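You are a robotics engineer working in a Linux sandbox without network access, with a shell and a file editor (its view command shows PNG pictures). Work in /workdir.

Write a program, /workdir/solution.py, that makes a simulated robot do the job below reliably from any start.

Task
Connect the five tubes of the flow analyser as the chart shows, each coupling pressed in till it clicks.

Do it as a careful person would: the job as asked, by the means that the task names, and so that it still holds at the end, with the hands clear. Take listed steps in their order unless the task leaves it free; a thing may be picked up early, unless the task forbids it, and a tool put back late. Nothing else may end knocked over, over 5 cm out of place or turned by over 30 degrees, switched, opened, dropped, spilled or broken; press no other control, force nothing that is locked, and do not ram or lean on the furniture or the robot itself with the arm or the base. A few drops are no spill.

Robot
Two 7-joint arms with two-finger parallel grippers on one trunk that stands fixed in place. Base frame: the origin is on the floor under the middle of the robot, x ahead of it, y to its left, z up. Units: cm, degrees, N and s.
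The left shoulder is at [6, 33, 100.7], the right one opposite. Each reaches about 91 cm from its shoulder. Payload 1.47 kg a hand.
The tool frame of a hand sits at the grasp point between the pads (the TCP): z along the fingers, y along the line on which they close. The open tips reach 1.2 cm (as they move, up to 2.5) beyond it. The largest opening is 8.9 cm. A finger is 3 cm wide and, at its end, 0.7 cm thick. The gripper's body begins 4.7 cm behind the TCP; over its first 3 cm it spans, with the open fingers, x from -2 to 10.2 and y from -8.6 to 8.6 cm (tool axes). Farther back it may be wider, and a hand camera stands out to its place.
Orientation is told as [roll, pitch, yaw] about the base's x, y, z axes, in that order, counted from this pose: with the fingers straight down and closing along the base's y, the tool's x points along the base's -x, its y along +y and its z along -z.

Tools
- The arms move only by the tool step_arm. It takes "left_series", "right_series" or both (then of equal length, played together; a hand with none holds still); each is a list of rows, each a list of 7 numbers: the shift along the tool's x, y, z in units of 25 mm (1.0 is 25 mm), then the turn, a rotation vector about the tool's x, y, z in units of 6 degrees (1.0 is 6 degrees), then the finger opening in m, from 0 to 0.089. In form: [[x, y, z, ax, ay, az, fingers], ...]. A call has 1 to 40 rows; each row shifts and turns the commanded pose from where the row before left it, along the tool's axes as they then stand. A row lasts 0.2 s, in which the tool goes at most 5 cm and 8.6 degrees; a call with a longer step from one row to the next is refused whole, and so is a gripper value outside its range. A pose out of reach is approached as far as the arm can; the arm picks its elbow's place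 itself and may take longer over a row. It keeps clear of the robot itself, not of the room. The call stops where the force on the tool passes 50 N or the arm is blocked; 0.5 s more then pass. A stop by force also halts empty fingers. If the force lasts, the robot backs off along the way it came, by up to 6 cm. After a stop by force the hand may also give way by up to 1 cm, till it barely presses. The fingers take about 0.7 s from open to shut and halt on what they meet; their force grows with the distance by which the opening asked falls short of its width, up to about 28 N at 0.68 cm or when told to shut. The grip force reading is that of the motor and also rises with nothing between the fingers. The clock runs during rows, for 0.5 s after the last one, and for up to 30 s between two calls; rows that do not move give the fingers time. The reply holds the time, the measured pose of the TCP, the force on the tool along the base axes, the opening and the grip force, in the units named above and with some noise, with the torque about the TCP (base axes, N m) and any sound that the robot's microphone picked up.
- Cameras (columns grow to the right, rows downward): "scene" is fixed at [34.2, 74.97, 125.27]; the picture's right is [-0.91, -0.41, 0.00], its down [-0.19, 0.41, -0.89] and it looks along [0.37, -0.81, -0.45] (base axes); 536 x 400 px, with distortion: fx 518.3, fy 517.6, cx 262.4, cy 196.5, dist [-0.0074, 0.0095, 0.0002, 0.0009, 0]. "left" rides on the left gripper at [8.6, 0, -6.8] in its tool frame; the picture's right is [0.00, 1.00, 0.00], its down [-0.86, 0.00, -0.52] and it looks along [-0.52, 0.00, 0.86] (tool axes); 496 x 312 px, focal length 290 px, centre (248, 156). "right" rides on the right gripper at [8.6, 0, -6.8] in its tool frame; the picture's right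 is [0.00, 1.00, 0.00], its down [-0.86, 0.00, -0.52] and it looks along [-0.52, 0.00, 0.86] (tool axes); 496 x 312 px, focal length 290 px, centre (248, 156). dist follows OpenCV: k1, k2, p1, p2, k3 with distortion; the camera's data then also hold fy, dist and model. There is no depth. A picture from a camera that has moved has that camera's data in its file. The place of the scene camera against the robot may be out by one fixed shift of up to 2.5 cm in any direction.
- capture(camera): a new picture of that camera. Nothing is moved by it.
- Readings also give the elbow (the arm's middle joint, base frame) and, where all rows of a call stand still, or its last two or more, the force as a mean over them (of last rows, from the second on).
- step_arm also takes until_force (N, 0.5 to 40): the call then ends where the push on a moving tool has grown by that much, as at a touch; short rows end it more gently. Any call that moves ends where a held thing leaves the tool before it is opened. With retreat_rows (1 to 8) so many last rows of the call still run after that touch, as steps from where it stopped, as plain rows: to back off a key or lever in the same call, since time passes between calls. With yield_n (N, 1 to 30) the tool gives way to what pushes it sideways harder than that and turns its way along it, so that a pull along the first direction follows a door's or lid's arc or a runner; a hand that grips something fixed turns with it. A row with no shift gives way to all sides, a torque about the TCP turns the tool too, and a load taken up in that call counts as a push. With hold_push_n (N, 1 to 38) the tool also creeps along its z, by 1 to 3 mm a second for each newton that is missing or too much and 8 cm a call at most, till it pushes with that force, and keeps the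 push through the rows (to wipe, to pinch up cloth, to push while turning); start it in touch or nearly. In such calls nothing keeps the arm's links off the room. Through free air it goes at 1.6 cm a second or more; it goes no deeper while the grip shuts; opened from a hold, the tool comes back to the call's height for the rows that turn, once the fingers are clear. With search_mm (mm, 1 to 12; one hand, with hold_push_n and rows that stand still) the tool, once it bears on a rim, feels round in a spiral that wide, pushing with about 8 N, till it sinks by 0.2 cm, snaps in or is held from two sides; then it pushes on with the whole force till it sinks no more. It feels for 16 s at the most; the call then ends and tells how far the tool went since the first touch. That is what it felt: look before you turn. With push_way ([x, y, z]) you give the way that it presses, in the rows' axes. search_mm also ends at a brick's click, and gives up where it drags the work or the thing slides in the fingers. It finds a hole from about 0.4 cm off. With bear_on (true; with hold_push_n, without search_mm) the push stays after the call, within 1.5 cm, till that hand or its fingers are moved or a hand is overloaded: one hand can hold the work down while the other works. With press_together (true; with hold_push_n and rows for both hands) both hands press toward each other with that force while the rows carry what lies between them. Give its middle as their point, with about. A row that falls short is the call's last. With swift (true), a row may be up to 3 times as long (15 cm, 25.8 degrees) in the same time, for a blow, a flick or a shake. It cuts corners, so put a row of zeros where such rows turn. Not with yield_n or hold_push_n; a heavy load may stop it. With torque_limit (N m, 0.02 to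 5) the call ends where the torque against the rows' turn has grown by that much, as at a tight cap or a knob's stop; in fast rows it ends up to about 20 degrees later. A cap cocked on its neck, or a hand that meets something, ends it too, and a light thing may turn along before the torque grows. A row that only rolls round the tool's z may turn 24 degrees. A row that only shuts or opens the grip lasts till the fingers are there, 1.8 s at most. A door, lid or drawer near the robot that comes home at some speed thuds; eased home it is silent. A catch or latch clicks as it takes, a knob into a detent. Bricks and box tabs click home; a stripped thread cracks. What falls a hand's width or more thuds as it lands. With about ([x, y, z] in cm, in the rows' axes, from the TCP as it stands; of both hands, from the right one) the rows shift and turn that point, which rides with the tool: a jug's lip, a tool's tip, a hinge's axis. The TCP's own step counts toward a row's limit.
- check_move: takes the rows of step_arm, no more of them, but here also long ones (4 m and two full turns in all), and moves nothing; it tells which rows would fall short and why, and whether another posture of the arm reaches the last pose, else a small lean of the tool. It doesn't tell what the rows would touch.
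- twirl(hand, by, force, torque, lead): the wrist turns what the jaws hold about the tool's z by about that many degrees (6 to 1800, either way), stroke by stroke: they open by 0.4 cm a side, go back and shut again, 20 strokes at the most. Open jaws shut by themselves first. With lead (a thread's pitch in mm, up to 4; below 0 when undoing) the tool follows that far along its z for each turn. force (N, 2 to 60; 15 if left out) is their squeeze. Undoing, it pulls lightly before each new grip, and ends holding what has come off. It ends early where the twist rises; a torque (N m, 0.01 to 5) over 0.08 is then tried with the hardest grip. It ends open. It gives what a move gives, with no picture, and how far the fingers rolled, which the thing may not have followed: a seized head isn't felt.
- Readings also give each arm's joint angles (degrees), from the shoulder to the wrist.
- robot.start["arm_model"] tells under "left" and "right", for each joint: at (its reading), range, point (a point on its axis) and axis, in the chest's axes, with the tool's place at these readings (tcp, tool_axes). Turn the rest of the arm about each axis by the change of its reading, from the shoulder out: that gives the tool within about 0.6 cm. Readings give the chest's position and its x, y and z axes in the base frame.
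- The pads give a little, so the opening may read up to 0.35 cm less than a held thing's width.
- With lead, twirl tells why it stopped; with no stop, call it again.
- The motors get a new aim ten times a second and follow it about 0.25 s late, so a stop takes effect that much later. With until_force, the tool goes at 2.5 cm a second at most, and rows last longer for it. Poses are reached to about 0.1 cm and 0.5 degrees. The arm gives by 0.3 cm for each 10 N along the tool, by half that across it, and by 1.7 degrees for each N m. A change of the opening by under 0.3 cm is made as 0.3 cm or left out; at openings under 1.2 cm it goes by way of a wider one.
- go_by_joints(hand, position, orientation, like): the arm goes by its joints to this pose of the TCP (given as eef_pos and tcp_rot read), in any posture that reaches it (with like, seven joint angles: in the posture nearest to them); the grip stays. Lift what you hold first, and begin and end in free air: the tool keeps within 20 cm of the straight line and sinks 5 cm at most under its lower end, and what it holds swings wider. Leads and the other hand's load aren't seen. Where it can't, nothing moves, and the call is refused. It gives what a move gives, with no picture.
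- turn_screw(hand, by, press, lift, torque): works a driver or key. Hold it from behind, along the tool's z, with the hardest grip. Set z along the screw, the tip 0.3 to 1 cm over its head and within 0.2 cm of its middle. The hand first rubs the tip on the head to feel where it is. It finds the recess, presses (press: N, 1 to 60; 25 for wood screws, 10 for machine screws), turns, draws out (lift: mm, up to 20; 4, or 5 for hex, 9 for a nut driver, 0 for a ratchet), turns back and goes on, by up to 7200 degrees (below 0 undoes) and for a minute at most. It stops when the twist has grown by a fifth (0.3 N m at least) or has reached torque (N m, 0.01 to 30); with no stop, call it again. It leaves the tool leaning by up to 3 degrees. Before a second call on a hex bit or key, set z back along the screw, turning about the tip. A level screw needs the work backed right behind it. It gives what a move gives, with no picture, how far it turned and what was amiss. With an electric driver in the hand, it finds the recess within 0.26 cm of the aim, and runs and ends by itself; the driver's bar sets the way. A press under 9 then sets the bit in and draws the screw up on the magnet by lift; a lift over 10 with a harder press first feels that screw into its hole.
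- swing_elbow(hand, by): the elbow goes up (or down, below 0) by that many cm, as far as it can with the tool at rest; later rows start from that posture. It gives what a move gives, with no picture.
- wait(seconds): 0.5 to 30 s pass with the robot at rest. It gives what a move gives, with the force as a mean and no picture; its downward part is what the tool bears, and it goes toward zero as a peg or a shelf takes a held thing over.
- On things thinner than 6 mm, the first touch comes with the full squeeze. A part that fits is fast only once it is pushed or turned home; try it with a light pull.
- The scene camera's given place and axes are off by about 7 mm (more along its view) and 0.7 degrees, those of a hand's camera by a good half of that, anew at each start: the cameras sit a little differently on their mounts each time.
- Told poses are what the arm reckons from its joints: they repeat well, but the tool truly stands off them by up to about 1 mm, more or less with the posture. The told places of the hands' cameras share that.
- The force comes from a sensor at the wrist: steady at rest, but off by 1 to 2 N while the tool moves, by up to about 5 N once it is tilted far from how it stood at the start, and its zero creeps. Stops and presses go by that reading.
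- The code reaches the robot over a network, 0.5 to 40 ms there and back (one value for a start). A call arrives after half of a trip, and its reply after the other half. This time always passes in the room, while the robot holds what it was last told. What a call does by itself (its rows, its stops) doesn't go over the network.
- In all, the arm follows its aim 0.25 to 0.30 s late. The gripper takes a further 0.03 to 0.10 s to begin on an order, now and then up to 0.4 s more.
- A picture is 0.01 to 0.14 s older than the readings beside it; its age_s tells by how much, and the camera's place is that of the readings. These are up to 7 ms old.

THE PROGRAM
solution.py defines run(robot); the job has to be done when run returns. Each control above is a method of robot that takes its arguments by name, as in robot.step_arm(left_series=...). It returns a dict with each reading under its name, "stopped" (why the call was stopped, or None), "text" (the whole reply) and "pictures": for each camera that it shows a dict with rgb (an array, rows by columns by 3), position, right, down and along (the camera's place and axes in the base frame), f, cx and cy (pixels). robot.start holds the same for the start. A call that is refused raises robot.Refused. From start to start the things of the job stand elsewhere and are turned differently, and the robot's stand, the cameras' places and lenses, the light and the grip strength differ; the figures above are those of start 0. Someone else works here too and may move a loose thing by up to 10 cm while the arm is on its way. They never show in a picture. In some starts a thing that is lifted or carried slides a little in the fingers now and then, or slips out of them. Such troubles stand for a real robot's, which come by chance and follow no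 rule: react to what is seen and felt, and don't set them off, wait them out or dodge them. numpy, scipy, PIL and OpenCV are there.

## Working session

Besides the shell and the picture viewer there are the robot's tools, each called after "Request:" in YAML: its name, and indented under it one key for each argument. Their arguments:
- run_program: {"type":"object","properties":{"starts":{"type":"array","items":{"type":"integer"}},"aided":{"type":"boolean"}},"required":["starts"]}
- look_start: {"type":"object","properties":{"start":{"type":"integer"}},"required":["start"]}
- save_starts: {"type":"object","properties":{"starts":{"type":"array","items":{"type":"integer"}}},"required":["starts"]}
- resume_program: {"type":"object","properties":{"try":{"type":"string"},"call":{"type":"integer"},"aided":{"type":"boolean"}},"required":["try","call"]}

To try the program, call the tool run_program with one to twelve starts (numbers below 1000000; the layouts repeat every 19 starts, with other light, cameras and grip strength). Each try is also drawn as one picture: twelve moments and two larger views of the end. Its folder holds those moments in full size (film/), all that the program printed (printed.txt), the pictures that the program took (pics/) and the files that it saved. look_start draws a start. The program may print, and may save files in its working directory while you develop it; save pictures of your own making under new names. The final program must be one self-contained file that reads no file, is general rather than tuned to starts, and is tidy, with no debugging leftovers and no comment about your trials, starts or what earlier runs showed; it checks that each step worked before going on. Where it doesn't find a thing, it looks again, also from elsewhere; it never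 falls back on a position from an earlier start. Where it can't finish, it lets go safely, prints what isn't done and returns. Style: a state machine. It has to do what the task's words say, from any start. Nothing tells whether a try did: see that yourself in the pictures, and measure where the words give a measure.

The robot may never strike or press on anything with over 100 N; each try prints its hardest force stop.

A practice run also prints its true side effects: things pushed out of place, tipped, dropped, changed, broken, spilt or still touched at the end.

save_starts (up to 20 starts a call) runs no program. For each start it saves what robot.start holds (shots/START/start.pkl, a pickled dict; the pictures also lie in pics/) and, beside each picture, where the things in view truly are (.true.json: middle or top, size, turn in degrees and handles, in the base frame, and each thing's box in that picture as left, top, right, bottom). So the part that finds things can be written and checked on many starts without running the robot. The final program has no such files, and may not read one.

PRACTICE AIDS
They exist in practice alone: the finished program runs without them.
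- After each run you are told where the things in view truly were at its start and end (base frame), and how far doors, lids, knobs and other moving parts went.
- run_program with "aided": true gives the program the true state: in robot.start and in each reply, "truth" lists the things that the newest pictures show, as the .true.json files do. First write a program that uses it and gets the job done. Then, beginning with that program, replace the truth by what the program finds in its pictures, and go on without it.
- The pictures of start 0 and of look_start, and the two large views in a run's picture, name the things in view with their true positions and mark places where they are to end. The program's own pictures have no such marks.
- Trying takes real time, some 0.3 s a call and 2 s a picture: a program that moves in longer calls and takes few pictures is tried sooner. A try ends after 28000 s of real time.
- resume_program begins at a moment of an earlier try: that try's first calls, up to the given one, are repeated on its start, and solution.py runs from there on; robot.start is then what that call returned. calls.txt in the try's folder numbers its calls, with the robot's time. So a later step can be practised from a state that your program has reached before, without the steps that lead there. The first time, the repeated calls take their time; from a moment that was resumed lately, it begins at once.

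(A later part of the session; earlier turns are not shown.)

```bash
cd /workdir && sed -n 255,480p src/60_job.py
```

```text
    def holding_poses(self, hold, places, most_tilt=1.0):
        """Poses of the holding hand, rolled and leaning at random, that hold the tube at these places; and their rolls."""
        count, arm, (_, frame) = len(places), self.rig.arms[hold.hand], self.rig.pose(hold.hand)
        tilt = self.random.uniform(0, most_tilt, (count, 1))
        fingers = np.sin(tilt) * heading(bearing(places - arm.shoulder) + self.random.normal(0, 0.5, count)) - np.cos(tilt) * UP
        rolls = arm.roll_sense * (self.random.uniform(arm.low[6], arm.high[6], count) - self.rig.joints(hold.hand)[0, 6])
        frames = tipping(frame[:, 2], fingers) @ frame @ about(UP, rolls)
        return (places - apply(frames, hold.point), frames), rolls

    def exchange_places(self, hold, count):
        """Places, drawn at random, from which the tube may hang between the arms."""
        height = Hold.SAG * hold.longest + self.CLEAR_HEIGHT
        return self.analyser.to_base(self.random.uniform((-9, -22, height - 6), (8, 22, height + 10), (count, 3)))

    def exposure(self, hold, tools, first=None):
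        """A cost for holding the tube at these poses: low if its ends hang over the analyser, clear of the plugged tubes
        and near the port of the free hand, and don't leave the hand upward. first is where the first end hangs, if known.
        """
        places = [hold.hanging(tools, end) for end in hold.ends]
        u, v, w = np.moveaxis(self.analyser.to_local(np.array(places if first is None else [first, *places[1:]])), -1, 0)
        aim = 0.6 * PORTS[self.port_of(hold.colour, OTHER[hold.hand]), 1]
        cost = 0.1 * np.abs(u) + 0.4 * np.maximum(0, np.abs(u) - 4) + 0.5 * np.maximum(0, self.CLEAR_HEIGHT - w)
        way, length = hold.ends[0]
        toppling = np.interp(apply(tools[1], way)[..., 2], [-0.2, 0.4, 0.9], [0, 0.7, 4]) * np.interp(length, [8, 16], [0, 1])
        return cost.sum(axis=0) + 0.06 * np.abs(v[0] - aim) + toppling

    def check_hold(self):
        if self.rig.width(self.hold.hand) < (1.2 if self.hold.load else 0.12):
            raise Setback(f"the {self.hold.colour} tube slipped out of the {self.hold.hand} hand")

    def move_hold(self, goal, roll, hanging=True):
        """Moves the holding hand: smoothly if the tube hangs free, and else slowly, feeling for whatever holds it back."""
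        hand, manner = self.hold.hand, {"step": 2.6, "eased": True} if hanging else {"until_force": self.GUARD}
        arrived = self.rig.glide({hand: goal}, {hand: roll}, **manner)
        self.check_hold()
        if not arrived:
            raise Setback(f"the {self.hold.colour} tube, or the arm that holds it, was held back")

    def lift(self):
        """Peels the tube off what it lies on."""
        rig, hold = self.rig, self.hold
        self.move_hold(backed(rig.pose(hold.hand), 4), 0.0, hanging=False)
        peak = 0.5 * (hold.place(rig.pose(hold.hand)) + self.far_end)
        peak[2] = self.analyser.middle[2] + Hold.SAG * hold.longest + self.CLEAR_HEIGHT
        shifts = self.random.normal(0, 1, (600, 3)) * self.random.uniform(0, 12, (600, 1)) * [1, 1, 0.5]
        poses, rolls = self.holding_poses(hold, peak + shifts)
        _, cost = rig.glides(hold.hand, poses, rolls, count=10)
        cost += 0.3 * norm(shifts) + 0.6 * np.maximum(0, -shifts[:, 2]) + np.abs(rolls)
        cost += 0.6 * np.maximum(0, -3 - self.analyser.to_local(peak + shifts)[:, 0])
        if cost.min() == np.inf:
            raise Setback(f"the {hold.hand} hand can't lift the {hold.colour} tube")
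        self.move_hold(pick(poses, cost.argmin()), rolls[cost.argmin()], hanging=False)
        return self.dangle

    def dangling(self, hold, alone=True):
        """A move that lets the tube hang well between the arms: its postures, its goal and its roll. None if there is none."""
        poses, rolls = self.holding_poses(hold, self.exchange_places(hold, 4000), 1.15)
        rough = self.exposure(hold, poses) + 0.3 * np.abs(rolls) + 2 * poses[1][:, 2, 2]
        best = np.argsort(rough + self.rig.arms[hold.hand].awkwardness(*poses))[:500]
        way, cost = self.rig.glides(hold.hand, pick(poses, best), rolls[best], count=10, alone=alone)
        cost += rough[best] + 0.4 * np.abs(way[:, -1, 6])
        choice = best[cost.argmin()]
        return (way[cost.argmin()], pick(poses, choice), rolls[choice]) if cost.min() < np.inf else None

    def dangle(self):
        """Brings the tube, hanging, to where both hands can work on it."""
        plan = self.dangling(self.hold)
        if plan is None:
            raise Setback(f"the {self.hold.hand} hand can't bring the {self.hold.colour} tube over the analyser")
        self.move_hold(*plan[1:])
        self.coupling, self.rounds, self.tried_grips = None, 0, []
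        return self.inspect

    # ---- states: taking a hanging coupling

    def inspect(self):
        """Both hands look at the hanging coupling that is to be taken next."""
        rig, hold, hand = self.rig, self.hold, OTHER[self.hold.hand]
        self.note_loose_things()
        rig.shut(hand)
        tool, fresh = rig.pose(hold.hand), self.coupling is None
        guess = target = hold.hanging(tool, hold.ends[0]) if fresh else self.coupling[0]
        leeway = 8 + 0.45 * hold.ends[0][1]
        span = np.minimum(leeway, [13, 13, 22])
        self.views, found = [], None
        for attempt, rise in enumerate((0, 7, -7, 12, 0, 0)):
            self.views += filter(None, [rig.look_round(hand, target, 27 if fresh and not found else 21, self.views)])
            if attempt == 0:
                continue
            if attempt == 1:
                self.views.insert(0, rig.look(hold.hand))
            if attempt == 3:
                del self.views[1:2]  # The coupling may still have been swinging in the first view.
            seen = find_couplings(self.views, hold.colour, guess - span, guess + span)
            seen = [f for f in seen if norm(f[0][0] - hold.place(tool)) > 3.3 and norm(f[0][0] - guess) < leeway]
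            found = min(seen, key=lambda f: norm(f[0][0] - guess) - 6 * f[2], default=None)
            coupling, sureness, support = found or ((guess + rise * UP, None), 0, 0)
            target = coupling[0]
            if support > (2.4 if attempt < 5 else 1.9) and (attempt > 3 or sureness > 1) and attempt > fresh:
                self.coupling = coupling
                return self.trace if fresh else self.present
        self.check_hold()
        if self.spare_end:
            return self.change_ends
        raise Setback(f"no {hold.colour} coupling is seen hanging from the {hold.hand} hand")

    def trace(self):
        """Traces the tube where it leaves the hanging coupling, and makes sure that no other tube has come along."""
        rig, hold, (middle, frame) = self.rig, self.hold, self.coupling
        tool = rig.pose(hold.hand)
        hold.ends.sort(key=lambda end: norm(hold.hanging(tool, end) - middle))
        low, high = hold.place(tool) + [(-15, -15, 0), (15, 15, 8)]
        low[2] = self.analyser.middle[2] + 6
        for colour in (colour for colour in COLOURS if colour != hold.colour and self.open_ports(colour)):
            points = Tube(self.views, colour, rig.room, low, high).points
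            if np.sum(norm(points[:, None] - self.tubes[colour].course).min(axis=1, initial=np.inf) > 2) >= 8:
                self.rider = colour
                raise Setback(f"the {colour} tube hangs on the {hold.colour} one")
        strand = (Tube(self.views, hold.colour, rig.room, low, high).points - middle) @ frame
        self.strand = strand[(norm(strand) > 2.6) & (norm(strand) < 10) & (norm(strand - (hold.place(tool) - middle) @ frame) > 2)]
        return self.present

    def change_ends(self):
        """Turns to the other end of a pinched tube."""
        self.hold.ends.reverse()
        self.coupling, self.rounds, self.tried_grips, self.spare_end = None, 0, [], False
        return self.inspect

    def seat_cost(self, hand, q):
        """A cost for each posture in which the hand seats a coupling and leaves it; infinite without room for that."""
        rig, arm = self.rig, self.rig.arms[hand]
        back, made = arm.follow(q, backed(arm.forward(q)[:2], 6), 2)
        gap, back_gap = (rig.room_gaps(hand, posture, self.NARROW_GAPE).min(axis=1) for posture in (q, back[:, -1]))
        link_gap = np.minimum(rig.link_gap(hand, q), rig.link_gap(hand, back[:, -1]))
        cost = 4 * arm.strain(q) + 4 * np.maximum(0, 0.5 - gap) + np.maximum(0, 4 - link_gap)
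        cost += np.interp(q[:, 5], [-0.3, 0.35], [2, 0])
        return np.where(made & (gap > 0.1) & (back_gap > 1) & (link_gap > 1.8), cost, np.inf)

    @staticmethod
    def spigot_cost(ways):
        """A cost for seating a coupling with its spigot heading these ways: high if the tube leaves along the row."""
        return 1.5 * np.sin(ways) ** 2 + 1.2 * (1 - np.cos(ways))

    def grip_cost(self, slants, turns):
        """A cost for each grip on the hanging coupling: high if its tube gets into the fingers, or if one like it has failed."""
        pos, frame = grip_pose((np.zeros(3), np.eye(3)), slants, turns)
        gaps = finger_gap(np.einsum("gpi,gij->gpj", self.strand - pos[:, None], frame), self.WIDE_GAPE)
        cost = np.interp(np.sort(np.insert(gaps, [0, 0], 9, axis=1))[:, 1], [-0.5, 0.2, 1.2], [10, 3, 0])
        return cost + sum(3 * np.exp(-8 * (slants - slant) ** 2) * (np.cos(turns - turn) > 0) for slant, turn in self.tried_grips)

    def seatings(self):
        """The grips with which the free hand can serve its port: slants, turns, ways of the spigot, and costs."""
        hand, count = OTHER[self.hold.hand], 24
        number = self.port_of(self.hold.colour, hand)
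        slants, ways = np.meshgrid(np.linspace(-0.45, 1.05, 16), np.arange(count) * 2 * np.pi / count, indexing="ij")
        seats = grip_pose(upright(self.port(number), -SEATED_DEPTH, ways.ravel()), slants.ravel(), 0.0)
        q, index = self.rig.arms[hand].postures(*seats)
        cost = np.full(ways.size, np.inf)
        if len(q):
            np.minimum.at(cost, index, self.seat_cost(hand, q))
        cost = cost.reshape(ways.shape) + np.interp(slants, *self.SLANT_COST)
        turns, slants = np.repeat([0, np.pi], len(cost)), np.tile(slants[:, 0], 2)
        cost = np.vstack([cost, np.roll(cost, count // 2, axis=1)]) + self.spigot_cost(ways[0])
        cost += self.grip_cost(slants, turns)[:, None]
        fit = np.flatnonzero(cost.min(axis=1) < cost.min() + 7)
        if not len(fit):
            raise Setback(f"the {hand} hand has no room at port {number + 1}")
        return np.column_stack([slants, turns, ways[0, cost.argmin(axis=1)], cost.min(axis=1)])[fit]

    def takes(self, couplings, holder, seatings):
        """For each hanging coupling, posture of the holding arm and seating, ways for the free hand to take it.

        Gives their costs, and for each the index of its coupling, the posture that it begins in, the slant and the turn.
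        """
        rig, hold, hand = self.rig, self.hold, OTHER[self.hold.hand]
        arm, (slants, turns, ways, cost) = rig.arms[hand], seatings.T
        skews = np.clip(self.random.normal(0, 0.12, len(turns)), -0.25, 0.25)
        grips = grip_pose(couplings, slants, turns + skews)
        q, index = arm.postures(*grips)
        if not len(q):
            return np.array([np.inf]), [0], q, slants, turns
        cost = (cost + 2 * np.abs(skews) + 0.4 * arm.awkwardness(*grips))[index]
        slants, turns, ways, couplings = slants[index], (turns + skews)[index], ways[index], pick(couplings, index)
        back, out = arm.follow(q, backed(pick(grips, index), self.STAND_OFF), 2)
        way = np.concatenate([q[:, None], back, arm.plainer(back[:, -1])[:, None]], axis=1)
        cost += 4 * arm.strain(way).max(axis=1) + np.abs(way[:, -1] - way[:, -2]).max(axis=1)

        tools = pick(rig.arms[hold.hand].forward(holder), index)
        spigots = couplings[0] + 2.5 * couplings[1][:, :, 0]
        tube = np.concatenate([np.linspace(spigots, hold.joint(tools, hold.ends[0]), 10, axis=1), hold.strands(tools)[:, 10:]], axis=1)
        centres, radii = rig.balls(hold.hand, holder)
        room, apart, untouched = np.min([[rig.room.gaps(*balls).min(axis=1), gap_between(balls, (centres[index], radii)),
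                                          np.minimum(gap_between(balls, (tube, np.zeros(tube.shape[1]))), rig.loops_gap(balls))]
                                         for k in range(4) for balls in [rig.balls(hand, way[:, k], self.WIDE_GAPE)]], axis=0)
        cost += np.maximum(0, 4 - room) + np.maximum(0, 4 - apart) + 2 * np.maximum(0, 1.5 - untouched)
        if hold.load:
            hover = grip_pose(upright(self.port(self.port_of(hold.colour, hand)), self.HOVER, ways), slants, turns)
            forth, over = arm.follow(q, hover, 6, arm.rolls_to(q, hover[1]))
            cost += np.where(over, 0.4 * np.abs(forth[:, -1] - q).max(axis=1), 4)
        cost[~(out & Arm.plain(way[:, -1]) & (room > 1.6) & (apart > 1.6))] = np.inf
        return cost, index, way[:, -1], slants, turns

    def presentation(self, seatings):
        """The best move of the holding hand that lets the other take the coupling: cost, goal, roll, coupling's pose."""
        rig, hold, hand, count = self.rig, self.hold, OTHER[self.hold.hand], 20000
        tool, seatings, length = rig.pose(hold.hand), self.random.choice(seatings, count), hold.ends[0][1]
        poses, rolls = self.holding_poses(hold, self.exchange_places(hold, count), np.interp(length, [8, 16], [1.4, 1.15]))
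        hung = hold.swung(self.coupling, tool, poses)
        costs = self.exposure(hold, poses, hung[0]) + 0.2 * np.abs(rolls) + 0.04 * norm(poses[0] - tool[0])
        doubt = 0.4 * norm(turn_between(self.coupling[1], hung[1])) + 1.5 * norm(poses[1][:, 2] - tool[1][2])
        costs += np.interp(length, [8, 16], [0.3, 1]) * doubt
        grips = grip_pose(hung, seatings[:, 0], seatings[:, 1])
        rough = costs + seatings[:, 3] + rig.arms[hold.hand].awkwardness(*poses) + rig.arms[hand].awkwardness(*backed(grips, 6))
        rough += np.interp(norm(backed(poses, 20)[0] - backed(grips, 20)[0]), [15, 27], [12, 0])
        fit = np.argsort(rough)[:600]
        way, cost = rig.glides(hold.hand, pick(poses, fit), rolls[fit], count=10, alone=False)
        best = np.argsort(cost + rough[fit])[:300]
        fit, way, cost = fit[best], way[best], cost[best] + costs[fit[best]]
        taking, index, *_ = self.takes(pick(hung, fit), way[:, -1], seatings[fit])
        total = taking + cost[index]
        choice = fit[index[total.argmin()]]
        return total.min(), pick(poses, choice), rolls[choice], pick(hung, choice)

    def present(self):
        """Leaves the coupling as it hangs if the free hand can take it well, and else turns and moves it."""
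        rig, hold, count = self.rig, self.hold, 150
```

```bash
cd /workdir && cat src/00_head.py src/10_math.py src/30_rig.py
```

```text
"""Connects the five tubes of the flow analyser as its chart shows.

One hand pinches a tube and lifts it, so that its couplings hang free. The other hand takes
each coupling by its top end, sets it over its port and presses it in till it clicks.
Lengths are in cm and angles in radians, unless a name says otherwise.
"""
import itertools

import cv2
import numpy as np
from scipy import ndimage, sparse
from scipy.optimize import least_squares
from scipy.sparse.csgraph import connected_components, dijkstra, minimum_spanning_tree
from scipy.spatial import cKDTree
from scipy.spatial.transform import Rotation

HANDS = ("left", "right")
OTHER = {"left": "right", "right": "left"}
SIDE = {"left": 1.0, "right": -1.0}
COLOURS = ("red", "orange", "yellow", "green", "blue")
X, Y, UP = np.eye(3)

# The analyser, measured from the middle of its row of ports (back, left, up).
PORT_PITCH = 4.0
PORTS = np.array([[0.0, (4.5 - k) * PORT_PITCH, 0.0] for k in range(10)])
TABLE_LEVEL, TABLE_EDGE = -5.0, -13.5
FIXTURES = {
    "table": ((TABLE_EDGE - 2, -50, -80), (70, 50, TABLE_LEVEL)),
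    "wall": ((-100, -200, -80), (100, -51, 150)),
    "cabinet": ((0, 52, -80), (100, 200, 150)),
    "case": ((-2.75, -20.8, -6), (14.0, 20.8, 0)),
    "pump": ((6.5, 10.5, -1), (13.5, 17.5, 1.8)),
    "coil": ((8.8, -6.5, -1), (11.5, 6.5, 2.3)),
    "heater and cell": ((7.0, -19.9, -1), (13.0, -8.4, 2.6)),
    "left rail": ((-3.0, 25.2, -6), (24.3, 27.7, -2.9)),
    "right rail": ((-1.0, -27.7, -6), (16.8, -25.2, -2.9)),
    "feet": ((4.5, -23.3, -6), (6.9, 23.3, -4.5)),
    "left rail's feet": ((-5.0, 25.2, -6), (26.3, 27.7, -4.5)),
    "right rail's feet": ((-3.0, -27.7, -6), (19.0, -25.2, -4.5)),
}
GROUNDS = ["table", "case", "left rail", "right rail"]

# The chart, measured from the middle of its row of dots (into the board, left, up its slope).
CHART_PITCH, CHART_LEAN = 3.78, np.radians(30)
CHART_BOARD = (0, -21.2, -14.6), (12, 21.2, 16)

# A coupling, measured from the middle of its body, and its tube.
BODY_HALF, BODY_RADIUS, TIP_OFFSET = 1.5, 0.75, 2.75
SPIGOT_OFFSET, SPIGOT_REACH = 0.15, 1.35
TUBE_LENGTH, TUBE_RADIUS = 30.0, 0.19
SEATED_DEPTH = 1.15

# The hand, in its tool frame.
FINGER_TIP = 2.47
CAMERA_AT = np.array([8.6, 0.0, -6.8])
CAMERA_AXES = np.array([[0.0, -0.856, -0.517], [1.0, 0.0, 0.0], [0.0, -0.517, 0.856]])
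FINGERS_DOWN = np.diag([-1.0, 1.0, -1.0])


class Setback(Exception):
    """A step didn't work out, and the job has to take stock."""


# ---------------------------------------------------------------- geometry

def norm(v):
    return np.linalg.norm(v, axis=-1)


def unit(v):
    v = np.asarray(v, float)
    return v / (norm(v)[..., None] + 1e-12)


def rotation(vector):
    return Rotation.from_rotvec(np.array(vector, float)).as_matrix()


def about(axis, angle):
    return rotation(np.multiply.outer(angle, axis))


def tipping(a, b):
    """The least rotation that takes the direction a to the direction b."""
    normal = np.cross(a, b)
    return rotation(unit(normal) * np.arctan2(norm(normal), (a * b).sum(-1))[..., None])


def apply(frame, v):
    return np.einsum("...ij,...j->...i", frame, v)


def turn_between(a, b):
    """The rotation vector, in base axes, that takes the frame a to the frame b."""
    return Rotation.from_matrix(b @ np.swapaxes(a, -1, -2)).as_rotvec()


def heading(angle):
    return np.stack([np.cos(angle), np.sin(angle), np.zeros_like(angle)], axis=-1)


def bearing(v):
    return np.arctan2(v[..., 1], v[..., 0])


def wrap(angle):
    return (angle + np.pi) % (2 * np.pi) - np.pi


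def frame_from(z, x):
    """The frame with this z axis whose x axis is as near to x as can be."""
    z = unit(z)
    x = unit(x - (x * z).sum(-1, keepdims=True) * z)
    z = np.broadcast_to(z, x.shape)
    return np.stack([x, np.cross(z, x), z], axis=-1)


def frame_from_angles(degrees):
    return Rotation.from_euler("xyz", degrees, degrees=True).as_matrix() @ FINGERS_DOWN


def angles_from_frame(frame):
    m = frame @ FINGERS_DOWN
    roll = np.arctan2(m[2, 1], m[2, 2])
    m = m @ rotation([-roll, 0, 0])
    return np.degrees([roll, np.arctan2(-m[2, 0], m[2, 2]), np.arctan2(-m[0, 1], m[1, 1])])


def camera_pose(eye, target, top):
    """The tool pose whose camera looks from eye at target, with top upward in the picture."""
    axes = frame_from(np.asarray(target) - eye, -np.asarray(top, float))
    camera = np.stack([-axes[..., 1], axes[..., 0], axes[..., 2]], axis=-1)
    frame = camera @ unit(CAMERA_AXES).T
    return eye - frame @ CAMERA_AT, frame


def pick(poses, index):
    return poses[0][index], poses[1][index]


def backed(pose, distance):
    """The pose this far back along its z."""
    return pose[0] - distance * pose[1][..., 2], pose[1]


def tipped_down(pose, most):
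    """The pose, turned about its origin till its z is at most this far from straight down."""
    fingers = pose[1][..., 2]
    excess = np.maximum(0, np.arccos(np.clip(-fingers[..., 2], -1, 1)) - most)
    return pose[0], rotation(unit(np.cross(UP, fingers)) * excess[..., None]) @ pose[1]


def between(start, goal, share, roll=0.0):
    """The pose at this share of the straight way from start to goal, with this roll about its z on the way."""
    turn = turn_between(start[1], goal[1] @ about(UP, -roll))
    return start[0] + share * (goal[0] - start[0]), rotation(share * turn) @ start[1] @ about(UP, share * roll)


def segment_distance(points, a, b):
    share = np.clip((points - a) @ (b - a) / ((b - a) @ (b - a) + 1e-9), 0, 1)
    return norm(points - a - share[..., None] * (b - a))



# ---------------------------------------------------------------- moving

class Rig:
    """The robot: its readings, and moves that are checked against the room, the other arm and loose things."""

    MARGIN, LEAST_MARGIN = 3.5, 1.5
    # A start and a stop spread over one swing of a hanging tube leave it at rest.
    EASING = np.array([0.1, 0.2, 0.2, 0.2, 0.2, 0.1])

    def __init__(self, robot):
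        self.robot, self.state = robot, robot.start
        chest = np.array(self.state["chest position"])
        self.arms = {h: Arm(self.state["arm_model"][h], chest, self.state["chest axes"]) for h in HANDS}
        self.asked = {h: min(8.9, self.width(h)) for h in HANDS}
        self.cameras = {h: Camera(h) for h in HANDS}
        self.random = np.random.default_rng(0)
        self.room = Room()
        self.room.put("trunk", [-20, -13, -100], [11, 13, 25], chest)
        self.loops = self.loose = np.zeros((0, 4))

    def pose(self, hand):
        return np.array(self.state[hand + "_eef_pos"]), frame_from_angles(self.state[hand + "_tcp_rot"])

    def joints(self, hand, count=1):
        return np.tile(np.radians(self.state[hand + "_joint angles"]), (count, 1))

    def width(self, hand):
        return self.state[hand + "_gripper_width"]

    def heard(self, sound):
        return sound in str(self.state.get("heard"))

    def balls(self, hand, q=None, opening=None):
        return self.arms[hand].balls(self.joints(hand) if q is None else q, self.asked[hand] if opening is None else opening)

    def room_gaps(self, hand, q, opening=None):
        return self.room.gaps(*self.balls(hand, q, opening))

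    def link_gap(self, hand, q):
        """For each posture, the room that the arm has behind its hand."""
        centres, radii = self.balls(hand, q)
        count = len(Arm.LINK_RADII)
        return self.room.gaps(centres[:, :count], radii[:count]).min(axis=1)

    def loops_gap(self, balls):
        return gap_between(balls, (self.loops[:, :3], self.loops[:, 3]))

    def gaps(self, hand, q):
        """For each posture, its distance from each box of the room, from the other arm and, last, from loose things."""
        balls = self.balls(hand, q)
        return np.column_stack([self.room.gaps(*balls), gap_between(balls, self.balls(OTHER[hand])),
                                gap_between(balls, (self.loose[:, :3], self.loose[:, 3])) + 2])

    def look(self, hand):
        picture = self.robot.capture(camera=hand)["pictures"][hand]
        return View(picture, self.cameras[hand], self.pose(hand), self.width(hand))

    def still_rows(self, hand, count, **options):
        self.state = self.robot.step_arm(**{hand + "_series": [[0] * 6 + [self.asked[hand] / 100]] * count}, **options)

    def fingers(self, hand, opening):
        if opening != self.asked[hand]:
            self.asked[hand] = opening
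            self.still_rows(hand, 2)

    def shut(self, hand):
        """Shuts a hand that should be empty; if something is between its fingers, draws back from that first."""
        for _ in range(3):
            self.fingers(hand, 0)
            if self.width(hand) < 0.12:
                break
            self.empty(hand)

    def let_go(self, hand, opening, distance=9.0):
        """Opens the hand and draws it clear; if a tube holds it back, it goes back and tries another way."""
        self.fingers(hand, opening)
        start = self.pose(hand)
        for attempt in range(4):
            if self.withdraw(hand, distance, 0.3 * attempt):
                break
            self.glide({hand: between(start, self.pose(hand), 0.4)}, step=1.0, until_force=5)
        if not Arm.plain(self.joints(hand))[0]:
            self.tip_down(hand, 1.2)

    def empty(self, hand):
        """Lets go, and then opens wide with the fingers down, so that nothing stays hanging on them."""
        self.let_go(hand, 3.5)
        self.fingers(hand, 7)
        self.tip_down(hand, 0.3)

    def glide(self, goals, rolls=None, step=3.0, turn=0.13, eased=False, **options):
        """Moves the hands in straight lines to their goals, in steps of this size. Tells whether they got there."""
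        starts, rolls = {h: self.pose(h) for h in goals}, {**dict.fromkeys(HANDS, 0.0), **(rolls or {})}
        spans = [max(norm(goal[0] - starts[h][0]) / step,
                     (norm(turn_between(starts[h][1], goal[1] @ about(UP, -rolls[h]))) + abs(rolls[h])) / turn)
                 for h, goal in goals.items()]
        count, done = max(1, int(np.ceil(max(spans)))), 0.0
        for steps in np.array_split(np.full(count, 1 / count), (count + 34) // 35):
            shares = done + np.cumsum([0, *np.convolve(steps, self.EASING if eased else 1)])
            done = shares[-1]
            if not self.play({h: [between(starts[h], goal, share, rolls[h]) for share in shares] for h, goal in goals.items()},
                             **options):
                return False
        return all(self.is_at(h, goal) for h, goal in goals.items())

    def play(self, ways, **options):
        """Moves each hand from the first of its poses through the others. Tells whether nothing stopped it."""
        series = {}
        for hand, poses in ways.items():
            pos, frame = map(np.array, zip(*poses))
            to_tool = np.swapaxes(frame[:-1], 1, 2)
            shift = apply(to_tool, np.diff(pos, axis=0)) / 2.5
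            spin = apply(to_tool, turn_between(frame[:-1], frame[1:])) / np.radians(6)
            series[hand + "_series"] = np.insert(np.hstack([shift, spin]), 6, self.asked[hand] / 100, axis=1).tolist()
        self.state = self.robot.step_arm(**series, **options)
        return not (self.state["stopped"] or "out of reach" in self.state["text"])

    def is_at(self, hand, goal):
        pos, frame = self.pose(hand)
        return norm(pos - goal[0]) < 0.7 and norm(turn_between(frame, goal[1])) < 0.06

    def glides(self, hand, goals, roll=0.0, count=8, alone=True, start=None):
        """The postures along straight moves to these goals, from here or from the postures start, and a cost for each.

        The cost is infinite if the way isn't clear. The other arm counts only if this one moves alone.
        """
        arm = self.arms[hand]
        way, made = arm.follow(self.joints(hand, len(goals[0])) if start is None else start, goals, count, roll)
        cost, heeded = np.full(len(made), np.inf), np.s_[:, :-1 if alone else -2]
        if made.any():
            now = self.gaps(hand, self.joints(hand))[heeded]
            gaps = self.gaps(hand, way[made].reshape(-1, 7))[heeded].reshape(made.sum(), count, -1)
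            clear = (gaps > np.minimum(self.LEAST_MARGIN, now - 0.3)).all(axis=(1, 2))
            strain = arm.strain(way[made])
            tight = np.maximum(0, self.MARGIN - gaps[:, count // 2:].min(axis=(1, 2)))
            cost[made] = np.where(clear, 4 * strain[:, -1] + 2 * strain.max(axis=1) + tight, np.inf)
        return way, cost

    def withdraw(self, hand, distance, veer):
        """Draws the hand back by up to this distance, along its fingers or veering off them. Tells whether nothing held it."""
        pos, frame = self.pose(hand)
        aside = heading(np.array(self.random.uniform(-np.pi, np.pi)))
        wanted = distance * frame @ unit(veer * aside - UP)
        shifts = (wanted + self.random.normal(0, 0.2 * distance, (60, 3))) * self.random.uniform(0.3, 1, (60, 1))
        shifts[0], rolls = wanted, self.random.normal(0, veer, 60)
        goals = pos + shifts, frame @ about(UP, rolls)
        cost = self.glides(hand, goals, rolls, count=4)[1] + norm(shifts - wanted)
        if cost.min() == np.inf:
            return True
        self.glide({hand: pick(goals, cost.argmin())}, step=0.5, turn=0.05, until_force=4)
        return not self.state["stopped"]

    def tip_down(self, hand, most):
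        """Tips the fingers to within this angle of straight down, and so that the wrist isn't bent back."""
        pos, frame = self.pose(hand)
        shifts = self.random.normal(0, 3, (100, 3))
        goals = tipped_down((pos + shifts, np.tile(frame, (100, 1, 1))), self.random.uniform(0.3, most, 100))
        way, cost = self.glides(hand, goals, count=5)
        cost += 0.3 * norm(shifts) + 20 * ~Arm.plain(way[:, -1])
        if cost.min() < np.inf:
            self.glide({hand: pick(goals, cost.argmin())})

    def reach(self, hand, pos, frame, cost):
        """Takes the hand through free air to the best of these poses. Tells whether it could."""
        q, index = self.arms[hand].postures(pos, frame)
        gap = self.gaps(hand, q).min(axis=1)
        total = cost[index] + 4 * self.arms[hand].strain(q) + 0.4 * norm(q - self.joints(hand))
        total += 0.3 * np.maximum(0, self.MARGIN + 4 - gap)
        fit = (gap > self.MARGIN) & Arm.plain(q)
        return any(self.travel(hand, q[i]) for i in [i for i in np.argsort(total) if fit[i]][:6])

    def route(self, hand, goal, anchor, leash):
        """Postures that lead to the goal clear of everything, with the tool within leash of the anchor; or None."""
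        arm, start = self.arms[hand], self.joints(hand)[0]
        needed = np.minimum(self.MARGIN, self.gaps(hand, np.array([start, goal])).min(axis=0) - 0.15)

        def clear(a, b):
            way = np.linspace(a, b, 3 + int(np.abs(b - a) @ [14, 14, 10, 10, 6, 6, 3]))
            return norm(arm.forward(way)[0] - anchor).max() < leash and (self.gaps(hand, way) > needed).all()

        if clear(start, goal):
            return [goal]
        ahead, behind = [], []
        for spread in (0.15, 0.3, 0.5, 0.8):
            vias = start + self.random.uniform(0, 1, (150, 1)) * (goal - start)
            vias = np.clip(vias + self.random.normal(0, spread, vias.shape), arm.low + 0.1, arm.high - 0.1)
            vias = vias[(self.gaps(hand, vias) > needed + 1).all(axis=1) & Arm.plain(vias)]
            vias = vias[norm(arm.forward(vias)[0] - anchor) < leash]
            for via in sorted(vias, key=lambda v: norm(v - start) + norm(v - goal))[:50]:
                first, second = clear(start, via), clear(via, goal)
                if first and second:
                    return [via, goal]
                ahead += [via] * int(first)
                behind += [via] * int(second)
        pairs = sorted(itertools.product(ahead, behind), key=lambda pair: norm(pair[0] - pair[1]))
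        return next(([a, b, goal] for a, b in pairs[:100] if clear(a, b)), None)

    def travel(self, hand, goal, anchor=0.0, leash=np.inf):
        """Takes the arm to this posture by its joints. Tells whether there was a way."""
        way = self.route(hand, goal, anchor, leash)
        return way is not None and all(self.swing(hand, q) for q in way)

    def swing(self, hand, goal, depth=0):
        """One straight move of the joints, halved where the tool would sweep too wide or the robot declines."""
        start = self.joints(hand)[0]
        pos, frame, _, _ = self.arms[hand].forward(np.linspace(start, goal, 13))
        sag = min(pos[0, 2], pos[-1, 2]) - pos[:, 2].min()
        if depth == 3 or (segment_distance(pos, pos[0], pos[-1]).max() < 12 and sag < 3):
            try:
                self.state = self.robot.go_by_joints(hand=hand, position=pos[-1].tolist(), like=np.degrees(goal).tolist(),
                                                     orientation=angles_from_frame(frame[-1]).tolist())
            except self.robot.Refused:
                if depth == 3:
                    return False
            else:
                if self.state["stopped"]:
                    raise Setback(f"the {hand} arm was stopped on its way")
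                return True
        return all(self.swing(hand, q, depth + 1) for q in ((start + goal) / 2, goal))

    def look_from(self, hand, eye, target, scatter=4.0):
        """A view of the target from near this eye, or None."""
        count = 120
        shifts = self.random.normal(0, scatter, (count, 3)) * self.random.uniform(0, 1.5, (count, 1))
        swings = self.random.normal(0, 0.4, count)
        poses = camera_pose(eye + shifts, target, heading(swings) + 0.3 * UP)
        return self.look(hand) if self.reach(hand, *poses, norm(shifts) / 2 + np.abs(swings)) else None

    def look_round(self, hand, target, distance, earlier):
        """A view of the target from this distance and from another side than the earlier views, or None."""
        count = 200
        rise = self.random.uniform(0.05, 0.9, count)[:, None]
        sides = bearing(self.arms[hand].shoulder - target) + self.random.uniform(-1.1, 1.1, count)
        ways = np.cos(rise) * heading(sides) + np.sin(rise) * UP
        eyes = target + distance * ways
        cost = np.zeros(count)
        before = [unit(view.eye - target) for view in earlier]
        for way in before:
            cost += 25 * np.maximum(0, 0.6 - norm(ways - way))
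        if len(before) > 1:
            cost += 10 * np.maximum(0, 0.3 - np.abs(ways @ unit(np.cross(*before[-2:]))))
        centres, radii = self.balls(OTHER[hand])
        sight = np.linspace(target + 4 * ways, eyes, 10, axis=1)
        cost += 3 * np.maximum(0, 3 - gap_between((sight, np.zeros(10)), (centres[0], radii)))
        past_fingers = 0.25 * self.random.choice([-1, 1], (count, 1)) * heading(sides + np.pi / 2) - 0.05 * UP
        return self.look(hand) if self.reach(hand, *camera_pose(eyes, target + distance * past_fingers, UP), cost) else None

    def park(self, hand):
        """Takes the hand out of the way, high up beside the robot's chest."""
        home = self.arms[hand].shoulder + [36, -4 * SIDE[hand], 10]
        if norm(self.pose(hand)[0] - home) > 8:
            shifts = self.random.normal(0, 3, (60, 3))
            frames = frame_from(self.random.normal(0, 0.2, (60, 3)) + [0.7, 0, -0.7], UP)
            if not self.reach(hand, home + shifts, frames, norm(shifts) / 2):
                raise Setback(f"the {hand} hand can't get out of the way")
```

```bash
cd /workdir && cat src/40_view.py src/50_tubes.py
```

```text
# ---------------------------------------------------------------- pictures

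HUES = {"red": (-20, 12), "orange": (12, 34), "yellow": (34, 70), "green": (100, 175), "blue": (219, 255)}


class Camera:
    """What has been learnt of a hand's camera: its colour cast, and how it sits on its mount (shift, turn)."""

    def __init__(self, hand):
        self.hand, self.gains, self.mount = hand, None, np.zeros(6)

    def balanced(self, rgb):
        rgb = rgb.astype(np.float32)
        if self.gains is None:
            grey = rgb[(rgb.min(axis=2) > 40) & (rgb.max(axis=2) < 245)]
            self.gains = 120 / np.median(grey) / np.median(grey / grey.mean(axis=1, keepdims=True), axis=0)
        return (rgb * self.gains / 255).astype(np.float32)


class View:
    """One picture of a hand's camera, with its place and its colours sorted."""

    def __init__(self, picture, camera, tool, opening):
        self.camera, self.tool, self.opening = camera, tool, opening
        self.told_eye = np.array(picture["position"], float)
        axes = np.column_stack([picture["right"], picture["down"], picture["along"]])
        self.told_axes = Rotation.from_matrix(axes).as_matrix()
        self.focal, self.centre = picture["f"], np.array([picture["cx"], picture["cy"]]) - 0.5
        self.rgb = camera.balanced(picture["rgb"])
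        self.grey = self.rgb.mean(axis=2)
        self.size = np.array(self.grey.shape[::-1])
        self.hue, self.saturation, self.chroma = self.tints(0.6)
        vivid = (self.saturation > 0.22) & (self.chroma > 0.075)
        vivid &= self.chroma > 0.45 * cv2.dilate(self.chroma, np.ones((3, 3)))
        self.masks = {c: vivid & (self.hue >= low) & (self.hue < high) for c, (low, high) in HUES.items()}
        red, yellow = (cv2.dilate(cv2.erode(self.masks[c].astype(np.uint8), np.ones((2, 2))), np.ones((7, 7)))
                       for c in ("red", "yellow"))
        self.masks["orange"] &= red & yellow == 0
        self.vivid = np.any(list(self.masks.values()), axis=0)
        self.cache = {}
        self.settle()
        self.fingers = self.finger_mask().astype(np.float32)

    def tints(self, blur):
        """Maps of hue (in degrees, from -60), saturation and chroma."""
        hue, saturation, value = cv2.split(cv2.cvtColor(cv2.GaussianBlur(self.rgb, (0, 0), blur), cv2.COLOR_RGB2HSV))
        return (hue + 60) % 360 - 60, saturation, saturation * value

    def settle(self):
        """Takes over the camera's present calibration."""
        self.eye = self.told_eye + self.told_axes @ self.camera.mount[:3]
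        self.axes = self.told_axes @ rotation(self.camera.mount[3:])

    def project(self, points):
        local = (points - self.eye) @ self.axes
        depth = np.maximum(local[..., 2], 1e-3)
        return local[..., :2] / depth[..., None] * self.focal + self.centre, depth

    def rays(self, pixels):
        flat = (np.asarray(pixels, float) - self.centre) / self.focal
        return np.concatenate([flat, np.ones_like(flat[..., :1])], axis=-1) @ self.axes.T

    def on_level(self, pixels, level):
        rays = self.rays(pixels)
        return self.eye + rays * ((level - self.eye[2]) / np.minimum(rays[..., 2], -1e-3))[..., None]

    def shows(self, pixels):
        return ((pixels > 1) & (pixels < self.size - 2)).all(axis=-1)

    @staticmethod
    def sample(image, pixels):
        flat = pixels.reshape(-1, 2)
        return ndimage.map_coordinates(image, flat.T[::-1], order=1, mode="nearest").reshape(pixels.shape[:-1])

    def ridges(self, colour):
        """Maps of the depth inside this colour's mask, of nearness to its middle line, and of where it could hide."""
        if colour not in self.cache:
            mask = self.masks[colour].astype(np.uint8)
            inside = cv2.distanceTransform(mask, cv2.DIST_L2, 5)
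            smooth = cv2.GaussianBlur(inside, (0, 0), 1.1)
            middle = smooth / np.maximum(cv2.dilate(smooth, np.ones((5, 5))), 0.3)
            covered = cv2.dilate((self.vivid & (mask == 0)).astype(np.uint8), np.ones((3, 3)))
            self.cache[colour] = cv2.dilate(inside, np.ones((3, 3))), middle, np.maximum(covered, self.fingers)
        return self.cache[colour]

    def edges(self, colour):
        """A map of how far each pixel lies outside the things of this colour, below 0 inside them, even in deep shade."""
        if ("edges", colour) not in self.cache:
            (hue, saturation, chroma), (low, high) = self.tints(1.2), HUES[colour]
            shaded = (hue >= low - 6) & (hue < high + 6) & (saturation > 0.36) & (chroma > 0.022) & (chroma < 0.12)
            shaded &= chroma > 0.4 * cv2.dilate(chroma, np.ones((5, 5)))
            mask = self.masks[colour] | shaded
            peak = cv2.dilate(self.chroma * mask, np.ones((5, 5)))
            fringe = (peak > 0) & (self.chroma > 0.5 * peak) & (self.hue >= low - 6) & (self.hue < high + 6) & ~self.vivid
            mask = (mask | fringe).astype(np.uint8)
            inside, outside = (cv2.distanceTransform(m, cv2.DIST_L2, 5) for m in (mask, 1 - mask))
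            self.cache["edges", colour] = cv2.GaussianBlur(np.minimum(outside, 99) - inside + mask - 0.5, (0, 0), 0.7)
        return self.cache["edges", colour]

    def blind(self, colour):
        """A map of where a thing of this colour could hide: behind a gripper, or behind a thing of another colour."""
        if ("blind", colour) not in self.cache:
            dark = cv2.morphologyEx(((self.grey < 0.2) & (self.saturation < 0.3)).astype(np.uint8), cv2.MORPH_OPEN, np.ones((7, 7)))
            others = cv2.dilate(dark | self.vivid & ~self.masks[colour], np.ones((3, 3))) * (self.edges(colour) > -1)
            self.cache["blind", colour] = np.maximum(others, self.fingers)
        return self.cache["blind", colour]

    def tint(self, colour):
        """A map of the saturation of whatever has about this colour."""
        low, high = HUES[colour]
        return self.saturation * (self.hue > low - 10) * (self.hue < high + 10) * np.minimum(1, self.chroma / 0.025)

    def finger_mask(self, margin=0.35):
        """The pixels that the hand's own fingers hide."""
        mask, pad = np.zeros(self.grey.shape, np.uint8), self.opening / 2
        knuckle = 5.2 + 0.45 * self.opening
        parts = [((FINGER_TIP, pad + 0.65), (1.3, pad + 0.65)), ((1.4, pad + 1.4), (-1.5, pad + 1.6)),
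                 ((-1.2, pad + 2.2), (-4.0, knuckle))]
        for side, part in itertools.product((-1, 1), parts):
            corners = [(x * (1.5 + margin), side * y, z + margin)
                       for z, outer in part for x in (-1, 1) for y in (pad - margin, outer + margin)]
            pixels, _ = self.project(self.tool[0] + np.array(corners) @ self.tool[1].T)
            cv2.fillConvexPoly(mask, cv2.convexHull(np.clip(pixels, -2000, 2000).astype(np.int32)), 1)
        return (mask > 0) & (cv2.dilate((self.grey < 0.27).astype(np.uint8), np.ones((5, 5))) > 0)


# ---------------------------------------------------------------- tubes

def votes(view, colour, points, room):
    """For each point: up to 1 if the view shows the colour's middle line there, -1 if it shows none, 0 if it can't."""
    _, middle, covered = view.ridges(colour)
    pixels, _ = view.project(points)
    shown = view.shows(pixels)
    vote = np.zeros(shown.shape)
    vote[shown] = 2 * view.sample(middle, pixels[shown]) - 1
    against = vote < 0
    excused = view.sample(covered, pixels[against]) > 0.3
    for name in ("case", "left rail", "right rail", "pump", "heater and cell"):
        excused |= room.hides(name, view.eye, points[against])
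    vote[against] *= np.where(excused, 0.05, 1)
    return vote


def triangulate(views, colour, room, low, high):
    """Points between two corners at which the views agree on this colour, how thick it is there, and how sure."""
    found = [np.zeros((0, 5))]
    for view in views:
        pixels = np.argwhere(view.masks[colour] & (view.ridges(colour)[1] > 0.88))[:, ::-1]
        rays = unit(view.rays(pixels)) + 1e-9
        walls = np.array([low - view.eye, high - view.eye])[:, None] / rays
        near, far = np.maximum(5, walls.min(axis=0).max(axis=1)), walls.max(axis=0).min(axis=1)
        inside = np.flatnonzero(far > near + 1)
        keep = inside[np.unique(np.round(rays * far[:, None] / 0.25)[inside], axis=0, return_index=True)[1]]
        if not len(keep):
            continue
        steps = np.arange(0, (far - near)[keep].max(), 0.15)
        points = view.eye + rays[keep, None] * np.maximum(far[keep, None] - steps, near[keep, None])[..., None]
        score = -3.0 * (room.distances(points, ["case", "left rail", "right rail"]).min(-1) < -0.1)
        for other in views:
            if norm(other.eye - view.eye) > 3:
                score += votes(other, colour, points, room)
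        best = np.arange(len(keep)), (score - 0.015 * steps).argmax(axis=1)
        points, score = points[best][score[best] > 0.5], score[best][score[best] > 0.5]
        radii = []
        for other in views:
            at, depth = other.project(points)
            radius = (other.sample(other.ridges(colour)[0], at) - 0.5) * depth / other.focal
            radii.append(np.where(other.shows(at) & (radius > 0), radius, 0))
        found.append(np.column_stack([points, np.sort(radii, axis=0)[-2], score]))
    found = np.vstack(found)
    found = found[room.distances(found[:, :3], ["chart"])[:, 0] > 0.9]
    return found[:, :3], found[:, 3], found[:, 4]


def groups(points, link):
    """A label for each point, the same for points that steps no longer than link join."""
    return connected_components(sparse.csr_matrix(norm(points[:, None] - points) < link), directed=False)[1]


class Tube:
    """One tube as some views show it: points along it, points of its couplings, and its course with gaps bridged."""

    def __init__(self, views, colour, room, low, high):
        self.colour = colour
        points, radii, score = triangulate(views, colour, room, low, high)
        sure = score > min(1.2, 0.7 * (len(views) - 1) - 0.1)
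        points, thick = points[sure], radii[sure] > 0.5
        self.bodies = [body for body in self.clusters(self.thinned(points[thick]), 0.8) if len(body) >= 4][:2]
        self.body_points = np.vstack([np.zeros((0, 3)), *self.bodies])
        points = self.thinned(points)
        if self.bodies and len(points):
            points = points[cKDTree(self.body_points).query(points)[0] > 0.95]
        self.points = np.vstack([np.zeros((0, 3)), *(part for part in self.clusters(points, 0.8) if len(part) >= 4)])
        self.apart = norm(self.points[:, None] - self.points)
        self.along, self.course = self.apart, self.balls()[:, :3]
        if len(self.points):
            bridges = minimum_spanning_tree(self.apart).toarray()
            bridges[bridges > 6] = 0
            self.along = dijkstra(np.maximum(bridges, self.apart * (self.apart < 0.75)), directed=False)
            hidden = [np.linspace(*self.points[ends], int(bridges[tuple(ends)] / 0.3)) for ends in np.argwhere(bridges > 0.8)]
            self.course = np.vstack([self.course, *hidden])

    @staticmethod
    def thinned(points):
        """The points that aren't strays, each drawn to the middle of its neighbours, about 0.3 cm apart."""
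        near = norm(points[:, None] - points) < 0.5
        count = near.sum(axis=1)
        points = ((near @ points) / np.maximum(count, 1)[:, None])[count >= 3]
        return points[np.unique(np.round(points / 0.3), axis=0, return_index=True)[1]]

    @staticmethod
    def clusters(points, link):
        if not len(points):
            return []
        labels = groups(points, link)
        return sorted((points[labels == k] for k in set(labels)), key=len, reverse=True)

    def root(self, body):
        """The index of the point at which the tube leaves this coupling."""
        near = self.apart < 1.3
        lopsided = norm(near @ self.points / near.sum(axis=1)[:, None] - self.points)
        return np.argmin(np.abs(norm(self.points - body.mean(axis=0)) - SPIGOT_REACH) - 3 * lopsided)

    def spots(self):
        """The places by which the tube may be picked up."""
        everything = self.balls()
        for body in self.bodies:
            middle = body.mean(axis=0)
            distance = norm(everything[:, :3] - middle)
            yield Spot(self.colour, middle, body, BODY_RADIUS, 0.0, everything[distance > 2.6], everything[distance.argmax(), :3])
        roots = [self.root(body) for body in self.bodies if len(self.points)]
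        from_end, taken = self.along[roots].min(axis=0, initial=np.inf) + 0.3, []
        for index in np.argsort(np.abs(from_end - 5.5)):
            near = np.flatnonzero(self.apart[index] < 1.4)
            if from_end[index] > 1.7 and len(near) > 5 and not (self.apart[index, taken] < 0.9).any():
                taken.append(index)
                along = np.where(np.isfinite(self.along[index]), self.along[index], self.apart[index])
                rest = np.delete(everything, np.flatnonzero(along < 2.6), axis=0)
                piece = self.points[near[np.argsort(from_end[near])]]
                yield Spot(self.colour, self.points[index], piece, TUBE_RADIUS, from_end[index], rest, self.points[along.argmax()])

    def balls(self):
        return np.vstack([np.insert(self.points, 3, TUBE_RADIUS, axis=1), np.insert(self.body_points, 3, 0.7, axis=1)])

    def distance(self, place):
        """How far the tube stays from an upright coupling's axis at this place."""
        return segment_distance(self.course, place, place + 2 * UP).min(initial=np.inf)

    def rises_over(self, other):
        """For each place where this tube crosses the other one or nearly touches it, how much higher it lies there."""
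        offset = self.course[:, None] - other.course
        weights = np.maximum(0, 1.2 - norm(offset[..., :2])) ** 2
        near = np.flatnonzero(weights.any(axis=1))
        labels = groups(self.course[near], 1.2) if len(near) else []
        places = [near[labels == k] for k in set(labels)]
        return [np.average(offset[at, :, 2], weights=weights[at]) for at in places if weights[at].sum() > 0.3]


class Spot:
    """A place by which a tube may be picked up: a short piece of the tube itself, or the body of one of its couplings."""

    def __init__(self, colour, point, piece, radius, from_end, rest, far_end):
        """piece has the points of what is to be gripped, from the side of the nearer end; rest has the tube's other balls."""
        self.colour, self.point, self.piece, self.radius, self.rest, self.far_end = colour, point, piece, radius, rest, far_end
        self.is_body = radius == BODY_RADIUS
        self.opening, self.widest = (3.6, 3.3) if self.is_body else (1.7, 0.5)
        self.from_end = min(from_end, TUBE_LENGTH - 8)
        _, spread, axes = np.linalg.svd(piece - piece.mean(axis=0), full_matrices=False)
        self.tangent = axes[0] * np.copysign(1, axes[0] @ (piece[0] - point))
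        self.stray = 0.0 if self.is_body else norm(spread[1:]) / np.sqrt(len(piece))


class Pinch:
    """A pose in which the finger tips can close on a spot."""

    def __init__(self, spot, point, pose, cost):
        self.spot, self.pose, self.cost = spot, pose, cost
        self.in_tool = (point - pose[0]) @ pose[1]

    @property
    def shallow(self):
        """Whether the finger tips only just reach past the spot, so that they have to feel for the ground."""
        return self.in_tool[2] > FINGER_TIP - 0.5

    def offset(self, view):
        """How far to the side of its known place the view shows the spot, or None if it doesn't show it there."""
        shifts = np.linspace(-1.2, 1.2, 49)
        pixels, _ = view.project(self.spot.piece + shifts[:, None, None] * self.pose[1][:, 1])
        score = view.sample(view.ridges(self.spot.colour)[1], pixels).mean(axis=1) - 0.1 * np.abs(shifts)
        return shifts[score.argmax()] * self.pose[1][:, 1] if score.max() > 0.4 else None

    def hold(self, hand):
        """The tube as it hangs from this pinch. An end that is too short for another hand to take doesn't count."""
        way, length = np.copysign(1, self.spot.tangent @ self.pose[1][:, 0]) * X, self.spot.from_end
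        ends = [(way, length), (UP if self.spot.is_body else -way, TUBE_LENGTH - length)]
        return Hold(hand, self.spot.colour, self.in_tool, sorted((end for end in ends if end[1] > 3.5), key=lambda end: end[1]))


def pinch_frames(tangent):
    """Tool frames whose fingers close across this tangent, and a cost for each."""
    side, yaw, pitch, roll = np.array([
        turns for turns in itertools.product((1, -1), (0, -0.4, 0.4, -0.8, 0.8), (0, -0.25, 0.25, -0.55, 0.55, -0.85, 0.85),
                                             (0, -0.16, 0.16, -0.45, 0.45)) if abs(turns[1]) < 0.5 or abs(turns[2]) > 0.5]).T
    slope = np.arctan2(tangent[2], norm(tangent[:2]))
    costs = 6 * yaw ** 2 + 1.5 * np.abs(roll) + 0.8 * np.abs(pitch) + 1.5 * (pitch + side * slope) ** 2
    upright = frame_from(-UP, heading(bearing(tangent) + yaw) * side[:, None])
    return upright @ about(X, roll) @ about(Y, pitch), costs


def pinches(spot, clutter, room, arms):
    """The pinches at this spot that the hand has room for, with a cost: low near an end and with nothing else in them.

    clutter holds the points and radii of all other tubes.
    """
    if spot.stray > 0.3 or abs(spot.tangent[2]) > 0.85 and not spot.is_body:
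        return []
    point, balls = spot.point.copy(), hand_balls(spot.opening)
    above_ground = room.distances(point, GROUNDS).min() - spot.radius
    flat = above_ground < 0.26 and room.distances(point - (spot.radius + 0.3) * UP, GROUNDS).min() < 0
    if flat:
        point[2] -= above_ground
    frames, cost = pinch_frames(unit(spot.tangent * [1, 1, 0]) if spot.is_body else spot.tangent)
    awkward = np.min([arm.awkwardness(point - FINGER_TIP * frames[:, :, 2], frames) for arm in arms], axis=0)
    frames, cost, awkward = frames[awkward < 12], cost[awkward < 12], awkward[awkward < 12]
    depths = np.array([0.9, 0.7, 0.55, 0.4, 0.28, 0.17])
    lowest = -np.sign(np.round(frames[:, 2, 0], 2))[:, None] * frames[:, :, 0] * (above_ground < 0.8)
    pos = point - 1.1 * lowest[:, None] + (depths[:, None] - FINGER_TIP) * frames[:, None, :, 2]
    gaps = room.gaps(place_balls(balls, pos, frames[:, None]), balls[:, 3])
    least = np.array([name == "table" or flat and name in GROUNDS for name in room.boxes]) * -0.42 + 0.3
    fits = (gaps > np.maximum(least, 0.1 if spot.is_body else -1)).all(axis=2)
    deepest = fits.argmax(axis=1)
    pos, gaps = pos[np.arange(len(pos)), deepest], gaps[np.arange(len(pos)), deepest]

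    others = np.vstack([spot.rest, clutter])
    others = others[norm(others[:, :3] - point) < 9]
    crowding = (finger_gap(np.einsum("fpi,fij->fpj", others[:, :3] - pos[:, None], frames), spot.opening) - others[:, 3])
    crowding = crowding.min(axis=1, initial=1.0)

    cost += 8 * np.maximum(0, 0.5 - crowding) + 4 * spot.stray + np.interp(depths[deepest], [0.17, 0.28, 0.9], [2, 0.7, 0])
    cost += 2 * np.maximum(0, 1 - np.delete(gaps, list(room.boxes).index("table"), axis=1).min(axis=1))
    cost += np.interp(spot.from_end, [2, 4, 5, 7, 10, 15, 30], [4, 2.5, 0, 0, 1.5, 3, 2]) + 0.2 * awkward
    return [Pinch(spot, point, (pos[k], frames[k]), cost[k]) for k in np.flatnonzero(fits.any(axis=1) & (crowding > -0.5))]
```

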